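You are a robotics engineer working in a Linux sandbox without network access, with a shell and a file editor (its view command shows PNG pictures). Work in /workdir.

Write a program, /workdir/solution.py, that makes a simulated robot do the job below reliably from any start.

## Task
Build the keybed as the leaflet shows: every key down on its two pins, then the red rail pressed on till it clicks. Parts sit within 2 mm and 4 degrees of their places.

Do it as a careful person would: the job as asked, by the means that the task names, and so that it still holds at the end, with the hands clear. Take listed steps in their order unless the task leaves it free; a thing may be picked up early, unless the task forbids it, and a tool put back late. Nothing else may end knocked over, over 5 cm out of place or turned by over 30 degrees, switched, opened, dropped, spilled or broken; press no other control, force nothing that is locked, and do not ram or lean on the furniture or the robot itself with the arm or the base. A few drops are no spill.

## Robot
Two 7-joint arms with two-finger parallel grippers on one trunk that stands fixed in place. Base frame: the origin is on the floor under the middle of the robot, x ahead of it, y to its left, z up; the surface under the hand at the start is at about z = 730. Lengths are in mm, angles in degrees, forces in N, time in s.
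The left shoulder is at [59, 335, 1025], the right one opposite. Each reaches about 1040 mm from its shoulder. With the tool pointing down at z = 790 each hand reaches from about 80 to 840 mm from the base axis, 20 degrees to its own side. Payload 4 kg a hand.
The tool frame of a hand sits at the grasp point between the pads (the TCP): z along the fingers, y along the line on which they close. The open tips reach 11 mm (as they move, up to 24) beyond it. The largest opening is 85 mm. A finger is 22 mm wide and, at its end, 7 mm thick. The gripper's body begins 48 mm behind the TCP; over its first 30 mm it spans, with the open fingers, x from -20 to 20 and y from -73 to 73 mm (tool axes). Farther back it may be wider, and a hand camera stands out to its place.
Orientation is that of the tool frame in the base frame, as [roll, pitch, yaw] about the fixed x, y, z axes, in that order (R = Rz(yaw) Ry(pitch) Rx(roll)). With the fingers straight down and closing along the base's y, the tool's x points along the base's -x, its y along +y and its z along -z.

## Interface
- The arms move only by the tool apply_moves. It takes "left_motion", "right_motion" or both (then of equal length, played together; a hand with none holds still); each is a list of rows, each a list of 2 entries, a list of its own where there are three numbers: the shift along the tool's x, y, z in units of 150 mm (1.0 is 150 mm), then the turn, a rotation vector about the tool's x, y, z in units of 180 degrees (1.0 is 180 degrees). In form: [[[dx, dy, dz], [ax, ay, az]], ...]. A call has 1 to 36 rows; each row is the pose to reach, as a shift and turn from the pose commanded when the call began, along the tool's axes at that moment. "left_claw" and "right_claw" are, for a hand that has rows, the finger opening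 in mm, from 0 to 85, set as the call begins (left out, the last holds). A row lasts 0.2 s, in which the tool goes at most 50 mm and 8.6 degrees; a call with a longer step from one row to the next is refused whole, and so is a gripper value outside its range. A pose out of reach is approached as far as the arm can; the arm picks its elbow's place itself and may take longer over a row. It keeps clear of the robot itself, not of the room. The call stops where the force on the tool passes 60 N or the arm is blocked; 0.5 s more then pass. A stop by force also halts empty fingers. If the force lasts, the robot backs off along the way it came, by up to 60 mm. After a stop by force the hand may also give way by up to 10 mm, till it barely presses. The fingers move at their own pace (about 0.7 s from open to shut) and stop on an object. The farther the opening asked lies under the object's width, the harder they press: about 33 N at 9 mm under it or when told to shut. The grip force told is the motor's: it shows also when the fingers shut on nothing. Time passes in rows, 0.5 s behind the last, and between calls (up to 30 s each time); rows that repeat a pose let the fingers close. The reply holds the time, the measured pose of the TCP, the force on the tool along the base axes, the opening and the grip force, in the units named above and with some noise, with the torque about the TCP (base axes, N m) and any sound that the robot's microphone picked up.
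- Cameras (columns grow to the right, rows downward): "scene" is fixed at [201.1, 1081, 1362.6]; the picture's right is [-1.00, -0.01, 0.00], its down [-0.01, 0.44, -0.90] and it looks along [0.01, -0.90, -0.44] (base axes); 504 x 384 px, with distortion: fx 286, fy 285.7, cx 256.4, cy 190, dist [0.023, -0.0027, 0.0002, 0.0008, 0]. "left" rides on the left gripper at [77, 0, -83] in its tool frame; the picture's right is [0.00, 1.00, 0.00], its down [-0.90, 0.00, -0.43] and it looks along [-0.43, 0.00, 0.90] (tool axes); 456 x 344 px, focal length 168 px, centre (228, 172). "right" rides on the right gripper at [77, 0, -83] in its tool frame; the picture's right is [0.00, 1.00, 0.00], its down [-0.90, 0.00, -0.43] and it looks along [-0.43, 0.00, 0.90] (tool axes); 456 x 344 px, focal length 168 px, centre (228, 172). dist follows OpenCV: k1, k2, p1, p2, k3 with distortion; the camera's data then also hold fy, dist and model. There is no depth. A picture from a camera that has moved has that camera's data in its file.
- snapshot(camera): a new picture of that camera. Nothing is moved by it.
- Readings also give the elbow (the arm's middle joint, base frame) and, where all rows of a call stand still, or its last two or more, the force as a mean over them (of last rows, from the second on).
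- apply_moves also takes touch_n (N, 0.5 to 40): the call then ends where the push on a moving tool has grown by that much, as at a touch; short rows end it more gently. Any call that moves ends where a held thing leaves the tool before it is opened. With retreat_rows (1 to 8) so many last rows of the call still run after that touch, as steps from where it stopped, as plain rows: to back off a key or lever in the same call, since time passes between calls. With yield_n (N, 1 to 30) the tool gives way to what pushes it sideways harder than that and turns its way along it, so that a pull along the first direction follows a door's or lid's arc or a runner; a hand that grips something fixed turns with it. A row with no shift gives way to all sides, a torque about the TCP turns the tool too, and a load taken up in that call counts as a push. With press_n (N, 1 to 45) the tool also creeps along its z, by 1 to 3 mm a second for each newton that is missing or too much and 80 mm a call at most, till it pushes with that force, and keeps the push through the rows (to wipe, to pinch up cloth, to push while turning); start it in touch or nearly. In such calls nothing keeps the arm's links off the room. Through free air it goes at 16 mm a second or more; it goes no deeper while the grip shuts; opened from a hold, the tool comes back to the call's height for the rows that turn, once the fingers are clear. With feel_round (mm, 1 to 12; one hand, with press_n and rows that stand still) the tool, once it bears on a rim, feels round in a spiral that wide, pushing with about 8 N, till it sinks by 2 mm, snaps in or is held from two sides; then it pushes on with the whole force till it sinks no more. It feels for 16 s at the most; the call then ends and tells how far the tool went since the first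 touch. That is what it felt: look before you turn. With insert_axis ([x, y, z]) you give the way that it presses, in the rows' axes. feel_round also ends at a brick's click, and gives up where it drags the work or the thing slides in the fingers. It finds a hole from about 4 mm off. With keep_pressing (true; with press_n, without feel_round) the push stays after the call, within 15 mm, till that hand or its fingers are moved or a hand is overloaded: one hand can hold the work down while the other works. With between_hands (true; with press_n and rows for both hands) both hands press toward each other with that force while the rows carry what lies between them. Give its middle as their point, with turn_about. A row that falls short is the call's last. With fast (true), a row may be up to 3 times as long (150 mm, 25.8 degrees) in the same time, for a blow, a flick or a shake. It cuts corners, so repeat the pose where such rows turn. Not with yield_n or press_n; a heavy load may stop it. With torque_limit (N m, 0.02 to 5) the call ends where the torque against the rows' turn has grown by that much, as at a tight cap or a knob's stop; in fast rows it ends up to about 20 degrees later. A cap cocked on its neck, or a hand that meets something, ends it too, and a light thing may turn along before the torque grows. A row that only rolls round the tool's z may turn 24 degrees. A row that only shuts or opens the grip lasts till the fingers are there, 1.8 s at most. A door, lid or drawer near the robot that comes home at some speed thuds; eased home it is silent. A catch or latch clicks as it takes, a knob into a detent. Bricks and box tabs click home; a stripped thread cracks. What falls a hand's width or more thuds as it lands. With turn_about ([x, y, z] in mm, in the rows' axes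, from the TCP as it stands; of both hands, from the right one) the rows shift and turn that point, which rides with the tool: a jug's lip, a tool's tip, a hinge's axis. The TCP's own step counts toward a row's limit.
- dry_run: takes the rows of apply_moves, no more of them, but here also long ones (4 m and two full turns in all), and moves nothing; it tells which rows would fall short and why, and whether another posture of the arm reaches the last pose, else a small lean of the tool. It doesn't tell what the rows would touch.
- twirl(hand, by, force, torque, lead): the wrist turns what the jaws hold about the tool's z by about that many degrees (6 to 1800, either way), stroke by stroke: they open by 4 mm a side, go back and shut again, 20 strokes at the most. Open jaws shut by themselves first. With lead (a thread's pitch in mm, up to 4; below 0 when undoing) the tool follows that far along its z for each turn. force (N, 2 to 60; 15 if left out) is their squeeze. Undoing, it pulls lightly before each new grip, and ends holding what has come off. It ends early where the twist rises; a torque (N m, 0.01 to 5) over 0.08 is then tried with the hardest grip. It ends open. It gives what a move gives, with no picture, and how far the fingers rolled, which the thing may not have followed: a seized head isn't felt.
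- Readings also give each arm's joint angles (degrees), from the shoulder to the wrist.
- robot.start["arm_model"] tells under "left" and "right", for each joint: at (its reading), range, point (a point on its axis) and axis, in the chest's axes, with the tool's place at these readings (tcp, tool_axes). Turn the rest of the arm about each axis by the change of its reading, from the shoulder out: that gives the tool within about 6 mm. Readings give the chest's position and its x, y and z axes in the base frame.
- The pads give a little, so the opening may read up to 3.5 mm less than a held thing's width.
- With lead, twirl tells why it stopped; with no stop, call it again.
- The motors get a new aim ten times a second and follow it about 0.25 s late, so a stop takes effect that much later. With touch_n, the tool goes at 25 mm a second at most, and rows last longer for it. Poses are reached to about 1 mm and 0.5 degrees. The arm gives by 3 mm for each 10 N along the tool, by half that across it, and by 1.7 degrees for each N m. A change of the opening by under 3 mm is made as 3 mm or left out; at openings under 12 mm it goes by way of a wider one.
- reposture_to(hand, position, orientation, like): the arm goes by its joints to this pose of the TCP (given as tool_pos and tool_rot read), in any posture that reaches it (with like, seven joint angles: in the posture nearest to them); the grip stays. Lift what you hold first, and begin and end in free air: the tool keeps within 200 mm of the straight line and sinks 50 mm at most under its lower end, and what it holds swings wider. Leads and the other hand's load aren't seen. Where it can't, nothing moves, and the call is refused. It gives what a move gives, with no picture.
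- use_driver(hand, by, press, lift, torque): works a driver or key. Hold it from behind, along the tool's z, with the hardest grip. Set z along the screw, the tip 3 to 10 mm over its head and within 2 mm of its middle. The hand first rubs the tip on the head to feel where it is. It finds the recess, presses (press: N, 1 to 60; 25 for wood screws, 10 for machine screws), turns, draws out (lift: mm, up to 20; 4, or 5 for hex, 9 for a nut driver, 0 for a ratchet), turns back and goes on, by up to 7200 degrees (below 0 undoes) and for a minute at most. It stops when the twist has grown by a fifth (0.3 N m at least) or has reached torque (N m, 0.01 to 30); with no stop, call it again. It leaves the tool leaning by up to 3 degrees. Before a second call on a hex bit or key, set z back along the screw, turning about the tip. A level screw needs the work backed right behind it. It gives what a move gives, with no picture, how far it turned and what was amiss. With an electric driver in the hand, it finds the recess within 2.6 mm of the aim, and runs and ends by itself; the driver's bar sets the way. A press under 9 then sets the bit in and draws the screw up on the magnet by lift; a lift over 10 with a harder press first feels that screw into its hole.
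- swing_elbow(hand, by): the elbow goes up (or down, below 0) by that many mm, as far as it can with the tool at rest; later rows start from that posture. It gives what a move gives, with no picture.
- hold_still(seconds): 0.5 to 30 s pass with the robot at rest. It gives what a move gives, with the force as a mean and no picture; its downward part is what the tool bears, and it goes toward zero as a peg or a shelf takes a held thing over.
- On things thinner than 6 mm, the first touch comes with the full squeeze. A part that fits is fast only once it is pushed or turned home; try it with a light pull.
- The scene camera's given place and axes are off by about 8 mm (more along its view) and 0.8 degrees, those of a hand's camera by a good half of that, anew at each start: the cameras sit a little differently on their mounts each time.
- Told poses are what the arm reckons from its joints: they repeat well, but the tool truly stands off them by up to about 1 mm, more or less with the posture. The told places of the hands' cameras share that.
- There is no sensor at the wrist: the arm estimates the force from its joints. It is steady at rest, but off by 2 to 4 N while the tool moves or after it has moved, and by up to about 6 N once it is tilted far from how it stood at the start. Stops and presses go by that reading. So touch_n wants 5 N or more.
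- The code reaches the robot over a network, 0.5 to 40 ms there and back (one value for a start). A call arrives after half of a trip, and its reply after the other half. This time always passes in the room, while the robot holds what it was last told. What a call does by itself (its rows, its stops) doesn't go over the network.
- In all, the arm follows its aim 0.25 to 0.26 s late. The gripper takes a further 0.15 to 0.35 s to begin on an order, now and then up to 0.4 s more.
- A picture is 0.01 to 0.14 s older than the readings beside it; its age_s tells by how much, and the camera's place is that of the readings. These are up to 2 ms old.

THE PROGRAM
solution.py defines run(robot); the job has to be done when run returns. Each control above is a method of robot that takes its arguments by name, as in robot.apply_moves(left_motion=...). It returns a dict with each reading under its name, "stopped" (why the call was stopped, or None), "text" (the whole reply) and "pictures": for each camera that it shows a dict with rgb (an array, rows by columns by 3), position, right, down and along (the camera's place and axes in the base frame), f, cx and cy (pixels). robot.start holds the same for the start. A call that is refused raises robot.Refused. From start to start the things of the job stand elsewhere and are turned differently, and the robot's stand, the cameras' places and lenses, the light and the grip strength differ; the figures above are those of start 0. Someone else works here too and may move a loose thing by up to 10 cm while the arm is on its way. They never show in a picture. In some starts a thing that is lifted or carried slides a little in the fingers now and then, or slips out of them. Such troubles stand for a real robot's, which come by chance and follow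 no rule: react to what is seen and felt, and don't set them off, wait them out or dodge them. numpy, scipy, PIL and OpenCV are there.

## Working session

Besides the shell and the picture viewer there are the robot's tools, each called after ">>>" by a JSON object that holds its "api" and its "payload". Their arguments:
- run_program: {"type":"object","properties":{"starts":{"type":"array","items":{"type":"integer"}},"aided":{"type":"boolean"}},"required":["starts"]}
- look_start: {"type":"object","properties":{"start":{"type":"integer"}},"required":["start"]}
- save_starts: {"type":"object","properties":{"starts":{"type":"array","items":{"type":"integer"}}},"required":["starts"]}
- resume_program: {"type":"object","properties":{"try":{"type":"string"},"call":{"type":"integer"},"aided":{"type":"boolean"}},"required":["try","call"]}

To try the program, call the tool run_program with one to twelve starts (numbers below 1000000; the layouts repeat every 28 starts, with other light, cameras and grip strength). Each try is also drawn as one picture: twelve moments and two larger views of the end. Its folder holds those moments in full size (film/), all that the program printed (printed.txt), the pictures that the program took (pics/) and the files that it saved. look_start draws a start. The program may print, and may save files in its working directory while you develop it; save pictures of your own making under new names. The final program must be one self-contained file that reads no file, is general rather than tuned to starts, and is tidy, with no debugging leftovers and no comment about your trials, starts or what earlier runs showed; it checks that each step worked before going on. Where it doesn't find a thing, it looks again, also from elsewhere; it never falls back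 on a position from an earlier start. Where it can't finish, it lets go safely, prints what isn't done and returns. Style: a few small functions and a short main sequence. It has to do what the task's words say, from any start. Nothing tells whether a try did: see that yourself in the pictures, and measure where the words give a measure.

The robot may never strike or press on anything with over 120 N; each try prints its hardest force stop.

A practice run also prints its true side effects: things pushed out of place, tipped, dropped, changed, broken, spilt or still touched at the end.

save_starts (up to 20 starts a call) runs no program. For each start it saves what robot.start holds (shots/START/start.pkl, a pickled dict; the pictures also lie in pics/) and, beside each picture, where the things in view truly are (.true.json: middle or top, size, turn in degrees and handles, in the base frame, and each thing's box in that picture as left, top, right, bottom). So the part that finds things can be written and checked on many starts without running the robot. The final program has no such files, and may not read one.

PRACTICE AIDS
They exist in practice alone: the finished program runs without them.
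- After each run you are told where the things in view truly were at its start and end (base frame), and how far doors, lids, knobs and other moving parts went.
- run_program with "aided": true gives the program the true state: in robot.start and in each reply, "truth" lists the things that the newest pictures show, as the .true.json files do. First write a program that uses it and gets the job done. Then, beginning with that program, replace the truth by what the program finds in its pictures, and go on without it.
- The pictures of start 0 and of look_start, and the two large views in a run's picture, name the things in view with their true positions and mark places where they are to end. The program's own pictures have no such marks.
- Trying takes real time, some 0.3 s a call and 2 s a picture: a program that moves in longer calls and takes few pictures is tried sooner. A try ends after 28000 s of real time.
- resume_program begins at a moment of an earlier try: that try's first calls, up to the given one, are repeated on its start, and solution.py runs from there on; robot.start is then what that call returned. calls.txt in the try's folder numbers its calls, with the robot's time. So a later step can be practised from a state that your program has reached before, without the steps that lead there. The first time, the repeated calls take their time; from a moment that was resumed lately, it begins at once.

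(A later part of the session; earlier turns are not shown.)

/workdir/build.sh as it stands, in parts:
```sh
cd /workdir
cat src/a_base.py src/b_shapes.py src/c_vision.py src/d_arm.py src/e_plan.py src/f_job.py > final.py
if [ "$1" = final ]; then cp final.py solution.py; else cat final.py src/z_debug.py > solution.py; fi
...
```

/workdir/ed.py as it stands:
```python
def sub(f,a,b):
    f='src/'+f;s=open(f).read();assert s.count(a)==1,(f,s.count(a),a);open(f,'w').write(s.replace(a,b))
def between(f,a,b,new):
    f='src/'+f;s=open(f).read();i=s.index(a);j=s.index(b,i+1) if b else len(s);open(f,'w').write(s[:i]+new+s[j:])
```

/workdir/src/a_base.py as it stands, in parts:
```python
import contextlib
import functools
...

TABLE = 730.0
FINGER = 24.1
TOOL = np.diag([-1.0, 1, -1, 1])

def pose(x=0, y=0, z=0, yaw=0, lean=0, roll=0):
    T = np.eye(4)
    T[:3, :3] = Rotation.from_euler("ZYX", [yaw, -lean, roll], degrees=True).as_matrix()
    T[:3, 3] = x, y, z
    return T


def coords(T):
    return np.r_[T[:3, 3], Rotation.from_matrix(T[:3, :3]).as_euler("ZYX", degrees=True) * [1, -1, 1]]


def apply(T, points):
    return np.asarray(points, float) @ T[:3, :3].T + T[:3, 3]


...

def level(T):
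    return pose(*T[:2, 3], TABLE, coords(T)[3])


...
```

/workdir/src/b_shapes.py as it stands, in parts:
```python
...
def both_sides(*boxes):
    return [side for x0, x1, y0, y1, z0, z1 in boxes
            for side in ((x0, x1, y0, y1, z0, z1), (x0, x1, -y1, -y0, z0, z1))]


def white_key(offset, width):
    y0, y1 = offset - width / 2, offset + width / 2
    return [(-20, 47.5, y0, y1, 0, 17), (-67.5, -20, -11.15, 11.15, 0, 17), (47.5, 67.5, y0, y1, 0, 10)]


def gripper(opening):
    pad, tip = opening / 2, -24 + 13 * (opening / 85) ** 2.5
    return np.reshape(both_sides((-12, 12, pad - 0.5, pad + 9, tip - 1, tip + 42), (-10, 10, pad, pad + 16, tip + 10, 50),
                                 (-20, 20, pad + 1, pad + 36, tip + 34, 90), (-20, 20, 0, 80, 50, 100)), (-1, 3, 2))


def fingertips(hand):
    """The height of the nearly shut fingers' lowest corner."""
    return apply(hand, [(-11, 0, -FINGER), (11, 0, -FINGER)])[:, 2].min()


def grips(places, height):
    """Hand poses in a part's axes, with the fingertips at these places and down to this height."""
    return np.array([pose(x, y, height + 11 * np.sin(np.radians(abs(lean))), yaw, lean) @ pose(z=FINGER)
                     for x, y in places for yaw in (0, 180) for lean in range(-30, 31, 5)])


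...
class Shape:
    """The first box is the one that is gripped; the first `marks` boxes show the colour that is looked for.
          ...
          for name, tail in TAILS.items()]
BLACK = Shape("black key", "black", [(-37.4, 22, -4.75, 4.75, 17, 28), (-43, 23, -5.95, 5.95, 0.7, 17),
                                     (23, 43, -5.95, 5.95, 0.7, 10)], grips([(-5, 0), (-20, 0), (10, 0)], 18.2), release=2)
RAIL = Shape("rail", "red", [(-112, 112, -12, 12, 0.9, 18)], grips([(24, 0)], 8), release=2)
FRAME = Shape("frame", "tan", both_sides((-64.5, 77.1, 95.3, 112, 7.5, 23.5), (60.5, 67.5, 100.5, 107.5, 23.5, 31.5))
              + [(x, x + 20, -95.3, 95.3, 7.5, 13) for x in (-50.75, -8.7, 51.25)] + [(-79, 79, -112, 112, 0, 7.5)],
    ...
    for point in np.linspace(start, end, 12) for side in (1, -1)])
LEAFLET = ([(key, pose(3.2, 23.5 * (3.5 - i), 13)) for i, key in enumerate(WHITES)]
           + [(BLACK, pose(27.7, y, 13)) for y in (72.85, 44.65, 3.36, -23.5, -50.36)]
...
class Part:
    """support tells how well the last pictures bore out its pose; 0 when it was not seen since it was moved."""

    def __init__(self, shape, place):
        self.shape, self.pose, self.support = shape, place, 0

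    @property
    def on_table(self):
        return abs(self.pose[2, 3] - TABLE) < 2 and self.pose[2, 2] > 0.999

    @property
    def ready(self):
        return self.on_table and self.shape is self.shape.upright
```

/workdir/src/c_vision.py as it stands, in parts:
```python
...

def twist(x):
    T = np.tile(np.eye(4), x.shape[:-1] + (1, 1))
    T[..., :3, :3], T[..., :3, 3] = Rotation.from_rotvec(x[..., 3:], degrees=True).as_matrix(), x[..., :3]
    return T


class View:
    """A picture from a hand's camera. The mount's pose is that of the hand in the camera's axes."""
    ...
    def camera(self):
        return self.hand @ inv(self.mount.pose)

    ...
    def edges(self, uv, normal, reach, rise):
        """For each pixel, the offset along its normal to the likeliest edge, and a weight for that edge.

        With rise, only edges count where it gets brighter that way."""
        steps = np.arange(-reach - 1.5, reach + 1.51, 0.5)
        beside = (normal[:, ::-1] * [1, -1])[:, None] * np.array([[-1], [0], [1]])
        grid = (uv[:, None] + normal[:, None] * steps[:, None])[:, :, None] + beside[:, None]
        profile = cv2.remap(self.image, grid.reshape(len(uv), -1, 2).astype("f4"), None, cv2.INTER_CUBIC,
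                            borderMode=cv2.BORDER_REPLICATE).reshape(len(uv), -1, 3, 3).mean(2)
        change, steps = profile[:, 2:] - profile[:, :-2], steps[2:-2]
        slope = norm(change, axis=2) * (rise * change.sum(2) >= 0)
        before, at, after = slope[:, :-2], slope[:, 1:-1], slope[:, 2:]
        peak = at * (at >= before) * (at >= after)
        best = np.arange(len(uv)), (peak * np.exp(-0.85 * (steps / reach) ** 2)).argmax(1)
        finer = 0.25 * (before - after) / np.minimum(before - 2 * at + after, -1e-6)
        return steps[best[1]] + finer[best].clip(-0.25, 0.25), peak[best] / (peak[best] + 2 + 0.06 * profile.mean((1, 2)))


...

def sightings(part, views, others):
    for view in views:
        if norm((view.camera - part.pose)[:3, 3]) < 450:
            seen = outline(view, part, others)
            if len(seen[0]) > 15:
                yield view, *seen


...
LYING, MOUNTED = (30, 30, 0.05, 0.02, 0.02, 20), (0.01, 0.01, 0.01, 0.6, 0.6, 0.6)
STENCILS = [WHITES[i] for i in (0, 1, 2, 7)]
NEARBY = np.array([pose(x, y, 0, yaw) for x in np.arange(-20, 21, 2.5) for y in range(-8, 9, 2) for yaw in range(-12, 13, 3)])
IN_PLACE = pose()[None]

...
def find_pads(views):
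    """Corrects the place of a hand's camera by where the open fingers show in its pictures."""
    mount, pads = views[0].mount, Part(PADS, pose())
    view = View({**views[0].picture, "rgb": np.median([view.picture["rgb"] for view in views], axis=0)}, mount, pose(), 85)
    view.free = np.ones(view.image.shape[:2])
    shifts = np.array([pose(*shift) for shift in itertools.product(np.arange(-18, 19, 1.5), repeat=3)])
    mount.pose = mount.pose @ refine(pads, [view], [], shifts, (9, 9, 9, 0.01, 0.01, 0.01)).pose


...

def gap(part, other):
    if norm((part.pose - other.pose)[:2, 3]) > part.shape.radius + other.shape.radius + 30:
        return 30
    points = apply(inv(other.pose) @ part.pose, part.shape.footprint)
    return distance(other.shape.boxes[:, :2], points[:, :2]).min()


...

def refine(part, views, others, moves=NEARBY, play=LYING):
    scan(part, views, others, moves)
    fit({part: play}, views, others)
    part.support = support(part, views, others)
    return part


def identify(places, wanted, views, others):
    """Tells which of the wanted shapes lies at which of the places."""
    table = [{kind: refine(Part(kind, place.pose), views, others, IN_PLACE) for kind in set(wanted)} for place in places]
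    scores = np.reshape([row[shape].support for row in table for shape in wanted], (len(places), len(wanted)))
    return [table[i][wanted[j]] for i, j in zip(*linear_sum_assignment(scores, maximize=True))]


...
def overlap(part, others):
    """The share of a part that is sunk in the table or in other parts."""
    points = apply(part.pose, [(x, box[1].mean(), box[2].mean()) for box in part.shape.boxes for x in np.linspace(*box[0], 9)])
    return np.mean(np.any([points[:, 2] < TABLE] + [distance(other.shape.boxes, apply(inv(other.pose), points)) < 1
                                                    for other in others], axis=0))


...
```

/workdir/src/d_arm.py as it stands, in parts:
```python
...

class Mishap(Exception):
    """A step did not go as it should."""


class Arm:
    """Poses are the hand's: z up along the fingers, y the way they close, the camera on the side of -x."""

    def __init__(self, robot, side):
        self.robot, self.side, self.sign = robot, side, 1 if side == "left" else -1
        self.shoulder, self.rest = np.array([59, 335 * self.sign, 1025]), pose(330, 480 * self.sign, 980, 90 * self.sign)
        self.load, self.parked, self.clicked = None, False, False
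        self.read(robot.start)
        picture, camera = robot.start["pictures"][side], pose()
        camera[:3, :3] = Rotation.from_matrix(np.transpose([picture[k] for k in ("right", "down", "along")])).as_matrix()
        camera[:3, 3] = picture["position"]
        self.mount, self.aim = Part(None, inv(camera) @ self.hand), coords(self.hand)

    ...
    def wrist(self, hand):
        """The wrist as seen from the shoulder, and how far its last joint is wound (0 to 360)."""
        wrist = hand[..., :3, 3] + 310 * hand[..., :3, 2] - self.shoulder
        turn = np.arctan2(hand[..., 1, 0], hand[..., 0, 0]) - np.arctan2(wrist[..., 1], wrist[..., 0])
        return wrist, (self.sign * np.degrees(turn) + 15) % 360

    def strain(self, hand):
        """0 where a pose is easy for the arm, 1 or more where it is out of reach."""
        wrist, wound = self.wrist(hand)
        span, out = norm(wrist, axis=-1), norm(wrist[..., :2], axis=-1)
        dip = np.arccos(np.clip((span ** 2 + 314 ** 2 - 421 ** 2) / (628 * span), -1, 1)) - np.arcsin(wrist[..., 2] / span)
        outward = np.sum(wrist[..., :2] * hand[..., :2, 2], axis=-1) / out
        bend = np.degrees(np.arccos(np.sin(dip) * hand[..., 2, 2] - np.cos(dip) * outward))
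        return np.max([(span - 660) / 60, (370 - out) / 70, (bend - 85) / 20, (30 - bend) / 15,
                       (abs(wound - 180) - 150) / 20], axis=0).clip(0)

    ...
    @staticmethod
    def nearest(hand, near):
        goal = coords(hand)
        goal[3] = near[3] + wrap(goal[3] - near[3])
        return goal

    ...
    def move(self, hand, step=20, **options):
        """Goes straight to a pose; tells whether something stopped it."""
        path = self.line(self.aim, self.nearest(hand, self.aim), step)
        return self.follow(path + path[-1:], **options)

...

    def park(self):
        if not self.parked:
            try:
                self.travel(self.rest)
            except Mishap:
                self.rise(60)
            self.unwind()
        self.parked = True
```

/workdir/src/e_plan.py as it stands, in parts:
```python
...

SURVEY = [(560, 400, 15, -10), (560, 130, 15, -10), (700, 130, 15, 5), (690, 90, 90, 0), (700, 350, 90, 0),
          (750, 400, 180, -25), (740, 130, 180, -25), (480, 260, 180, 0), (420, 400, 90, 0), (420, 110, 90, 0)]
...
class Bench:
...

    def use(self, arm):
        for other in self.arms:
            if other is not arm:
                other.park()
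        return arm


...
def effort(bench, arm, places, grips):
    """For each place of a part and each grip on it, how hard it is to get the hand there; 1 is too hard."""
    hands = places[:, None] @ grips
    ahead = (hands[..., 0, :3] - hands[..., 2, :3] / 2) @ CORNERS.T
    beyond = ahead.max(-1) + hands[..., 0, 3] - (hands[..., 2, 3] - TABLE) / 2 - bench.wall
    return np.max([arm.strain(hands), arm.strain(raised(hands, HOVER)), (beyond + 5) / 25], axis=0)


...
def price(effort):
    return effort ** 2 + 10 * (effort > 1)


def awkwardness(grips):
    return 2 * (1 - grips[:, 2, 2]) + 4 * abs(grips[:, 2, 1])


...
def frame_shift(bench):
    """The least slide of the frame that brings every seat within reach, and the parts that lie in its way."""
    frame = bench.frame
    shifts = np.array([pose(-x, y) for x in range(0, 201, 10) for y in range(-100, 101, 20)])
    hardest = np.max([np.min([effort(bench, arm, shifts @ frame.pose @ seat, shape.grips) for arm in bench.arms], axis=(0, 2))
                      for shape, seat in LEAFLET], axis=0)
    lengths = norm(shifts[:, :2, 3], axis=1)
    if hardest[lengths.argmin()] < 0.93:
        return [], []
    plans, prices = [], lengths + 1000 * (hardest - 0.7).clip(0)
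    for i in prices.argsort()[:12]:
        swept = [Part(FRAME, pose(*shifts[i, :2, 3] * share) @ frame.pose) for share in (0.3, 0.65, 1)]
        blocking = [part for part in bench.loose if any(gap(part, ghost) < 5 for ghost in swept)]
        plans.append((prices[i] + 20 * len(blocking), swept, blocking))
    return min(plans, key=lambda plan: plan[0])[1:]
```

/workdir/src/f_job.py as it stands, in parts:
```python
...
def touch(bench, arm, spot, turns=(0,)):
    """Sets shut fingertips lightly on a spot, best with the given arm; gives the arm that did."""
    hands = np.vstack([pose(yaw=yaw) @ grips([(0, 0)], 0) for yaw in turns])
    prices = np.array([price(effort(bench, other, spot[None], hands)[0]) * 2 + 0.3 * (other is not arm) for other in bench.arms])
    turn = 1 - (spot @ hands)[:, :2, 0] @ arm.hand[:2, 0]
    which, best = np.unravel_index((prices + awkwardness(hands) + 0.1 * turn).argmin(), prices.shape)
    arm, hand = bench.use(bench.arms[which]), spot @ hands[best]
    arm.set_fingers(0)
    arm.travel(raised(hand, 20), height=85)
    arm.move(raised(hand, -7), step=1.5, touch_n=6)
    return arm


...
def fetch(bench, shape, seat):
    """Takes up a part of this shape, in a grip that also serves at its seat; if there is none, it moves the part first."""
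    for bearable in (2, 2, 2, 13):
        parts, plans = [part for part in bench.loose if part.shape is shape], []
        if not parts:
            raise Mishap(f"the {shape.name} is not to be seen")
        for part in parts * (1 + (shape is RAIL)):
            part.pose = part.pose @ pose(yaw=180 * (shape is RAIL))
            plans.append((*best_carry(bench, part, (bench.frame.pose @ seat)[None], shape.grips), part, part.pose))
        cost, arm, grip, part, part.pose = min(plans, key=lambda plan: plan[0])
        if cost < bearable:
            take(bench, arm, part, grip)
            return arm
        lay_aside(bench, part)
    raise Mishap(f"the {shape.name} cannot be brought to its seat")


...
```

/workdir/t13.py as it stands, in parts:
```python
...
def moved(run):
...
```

```bash
cd /workdir && python - <<'EOF'
from ed import *
sub('a_base.py','import contextlib','''"""Builds the keybed: the white keys, then the black ones, each down on its pins, then the rail till it clicks.

The hands' cameras survey the mat, and box models of the parts are fitted to the edges in the pictures. Each part is
seen again before it is gripped, and the frame before a part is lowered onto it. After a mishap the mat is surveyed
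anew. Lengths are in mm and angles in degrees; a pose is a 4 x 4 matrix, in the base frame unless said otherwise."""
import contextlib''')
sub('a_base.py','''TABLE = 730.0
FINGER = 24.1
TOOL = np.diag([-1.0, 1, -1, 1])''','''TABLE = 730.0                       # height of the work surface
FINGER = 24.1                       # how far the shut fingertips reach beyond the TCP
TOOL = np.diag([-1.0, 1, -1, 1])    # the tool frame in the hand's axes''')
sub('a_base.py','''def coords(T):
''','''def coords(T):
    """The six arguments of pose() that give T."""
''')
sub('a_base.py','''def level(T):
''','''def level(T):
    """The pose laid flat on the table."""
''')
sub('b_shapes.py','''def white_key(offset, width):
''','''def white_key(offset, width):
    """The boxes of a white key whose tail is so wide and so far off its middle."""
''')
between('b_shapes.py','def gripper(opening):','def fingertips','''def gripper(opening):
    """The boxes of the fingers, their links and the palm, in the hand's axes."""
    pad, tip = opening / 2, -24 + 13 * (opening / 85) ** 2.5
    return np.reshape(both_sides((-12, 12, pad - 0.5, pad + 9, tip - 1, tip + 42),
                                 (-10, 10, pad, pad + 16, tip + 10, 50),
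                                 (-20, 20, pad + 1, pad + 36, tip + 34, 90), (-20, 20, 0, 80, 50, 100)), (-1, 3, 2))


''')
between('b_shapes.py','BLACK = Shape(','RAIL = Shape(','''BLACK = Shape("black key", "black",
              [(-37.4, 22, -4.75, 4.75, 17, 28), (-43, 23, -5.95, 5.95, 0.7, 17), (23, 43, -5.95, 5.95, 0.7, 10)],
              grips([(-5, 0), (-20, 0), (10, 0)], 18.2), release=2)
''')
sub('b_shapes.py','LEAFLET = (','''# The shapes in the order of assembly, each with its seat in the frame's axes.
LEAFLET = (''')
sub('b_shapes.py','''    """support tells how well the last pictures bore out its pose; 0 when it was not seen since it was moved."""''',
'''    """A shape in a pose; `support` tells how well the last pictures bore that out, and is 0 after a move."""''')
sub('c_vision.py','''def twist(x):
''','''def twist(x):
    """Poses from shifts and rotation vectors."""
''')
sub('c_vision.py','''        return steps[best[1]] + finer[best].clip(-0.25, 0.25), peak[best] / (peak[best] + 2 + 0.06 * profile.mean((1, 2)))''',
'''        grain = 2 + 0.06 * profile.mean((1, 2))
        return steps[best[1]] + finer[best].clip(-0.25, 0.25), peak[best] / (peak[best] + grain)''')
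sub('c_vision.py','''def sightings(part, views, others):
''','''def sightings(part, views, others):
    """The views that show the part well, each with the part's outline in it."""
''')
sub('c_vision.py','''NEARBY = np.array([pose(x, y, 0, yaw) for x in np.arange(-20, 21, 2.5) for y in range(-8, 9, 2) for yaw in range(-12, 13, 3)])''',
'''NEARBY = np.array([pose(x, y, 0, yaw)
                   for x in np.arange(-20, 21, 2.5) for y in range(-8, 9, 2) for yaw in range(-12, 13, 3)])''')
sub('c_vision.py','''    view = View({**views[0].picture, "rgb": np.median([view.picture["rgb"] for view in views], axis=0)}, mount, pose(), 85)''',
'''    steady = np.median([view.picture["rgb"] for view in views], axis=0)
    view = View({**views[0].picture, "rgb": steady}, mount, pose(), 85)''')
sub('c_vision.py','''    table = [{kind: refine(Part(kind, place.pose), views, others, IN_PLACE) for kind in set(wanted)} for place in places]''',
'''    table = [{kind: refine(Part(kind, place.pose), views, others, IN_PLACE) for kind in set(wanted)}
             for place in places]''')
sub('c_vision.py','''    points = apply(part.pose, [(x, box[1].mean(), box[2].mean()) for box in part.shape.boxes for x in np.linspace(*box[0], 9)])''',
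'''    points = apply(part.pose, [(x, *box[1:].mean(1)) for box in part.shape.boxes for x in np.linspace(*box[0], 9)])''')
sub('c_vision.py','''def gap(part, other):
''','''def gap(part, other):
    """The room between two parts, seen from above."""
''')
sub('c_vision.py','''play=LYING):
    scan''','''play=LYING):
    """Fits a part to the pictures, first coarsely and then finely."""
    scan''')
sub('d_arm.py','''        self.shoulder, self.rest = np.array([59, 335 * self.sign, 1025]), pose(330, 480 * self.sign, 980, 90 * self.sign)
''','''        self.shoulder = np.array([59, 335 * self.sign, 1025])
        self.rest = pose(330, 480 * self.sign, 980, 90 * self.sign)
''')
sub('d_arm.py','''        camera[:3, :3] = Rotation.from_matrix(np.transpose([picture[k] for k in ("right", "down", "along")])).as_matrix()
        camera[:3, 3] = picture["position"]
''','''        axes = np.transpose([picture["right"], picture["down"], picture["along"]])
        camera[:3, :3], camera[:3, 3] = Rotation.from_matrix(axes).as_matrix(), picture["position"]
''')
sub('d_arm.py','''        dip = np.arccos(np.clip((span ** 2 + 314 ** 2 - 421 ** 2) / (628 * span), -1, 1)) - np.arcsin(wrist[..., 2] / span)
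''','''        inner = np.arccos(np.clip((span ** 2 + FOREARM ** 2 - UPPER_ARM ** 2) / (2 * FOREARM * span), -1, 1))
        dip = inner - np.arcsin(wrist[..., 2] / span)
''')
sub('d_arm.py','310 * hand[..., :3, 2]','WRIST * hand[..., :3, 2]')
sub('d_arm.py','''class Mishap(Exception):''','''UPPER_ARM, FOREARM, WRIST = 421, 314, 310


class Mishap(Exception):''')
sub('d_arm.py','''    """Poses are the hand's: z up along the fingers, y the way they close, the camera on the side of -x."""''',
'''    """Poses are the hand's: z up along the fingers, y the way they close, the camera on the side of -x.

    `hand` is the measured pose, `aim` the coordinates last commanded, `load` the held part and the grip on it."""''')
sub('d_arm.py','''    def nearest(hand, near):
''','''    def nearest(hand, near):
        """The coordinates of a pose, with the yaw within half a turn of the given ones."""
''')
sub('d_arm.py','''    def park(self):
''','''    def park(self):
        """Goes out of the other arm's way."""
''')
sub('e_plan.py','''    hardest = np.max([np.min([effort(bench, arm, shifts @ frame.pose @ seat, shape.grips) for arm in bench.arms], axis=(0, 2))
                      for shape, seat in LEAFLET], axis=0)''','''    hardest = np.max([np.min([effort(bench, arm, shifts @ frame.pose @ seat, shape.grips) for arm in bench.arms],
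                             axis=(0, 2)) for shape, seat in LEAFLET], axis=0)''')
sub('e_plan.py','''    def use(self, arm):
''','''    def use(self, arm):
        """Gives this arm the table to itself."""
''')
sub('e_plan.py','''def awkwardness(grips):
''','''def awkwardness(grips):
    """The price of leaning the hand."""
''')
sub('e_plan.py','SURVEY = [','''# Where the left hand takes its pictures of the table (x, y, yaw, lean); the right one mirrors it.
SURVEY = [''')
sub('f_job.py','''    prices = np.array([price(effort(bench, other, spot[None], hands)[0]) * 2 + 0.3 * (other is not arm) for other in bench.arms])''',
'''    prices = np.array([2 * price(effort(bench, other, spot[None], hands)[0]) + 0.3 * (other is not arm)
                       for other in bench.arms])''')
sub('f_job.py','''    """Takes up a part of this shape, in a grip that also serves at its seat; if there is none, it moves the part first."""''',
'''    """Takes up a part of this shape in a grip that also serves at its seat; if there is none, moves the part first."""''')
EOF
sh build.sh;  awk 'length>120 {print FILENAME": "FNR": "$0}' src/[a-f]_*.py; python t24.py 26
```

```text
26 [] 0 [] 2s
```

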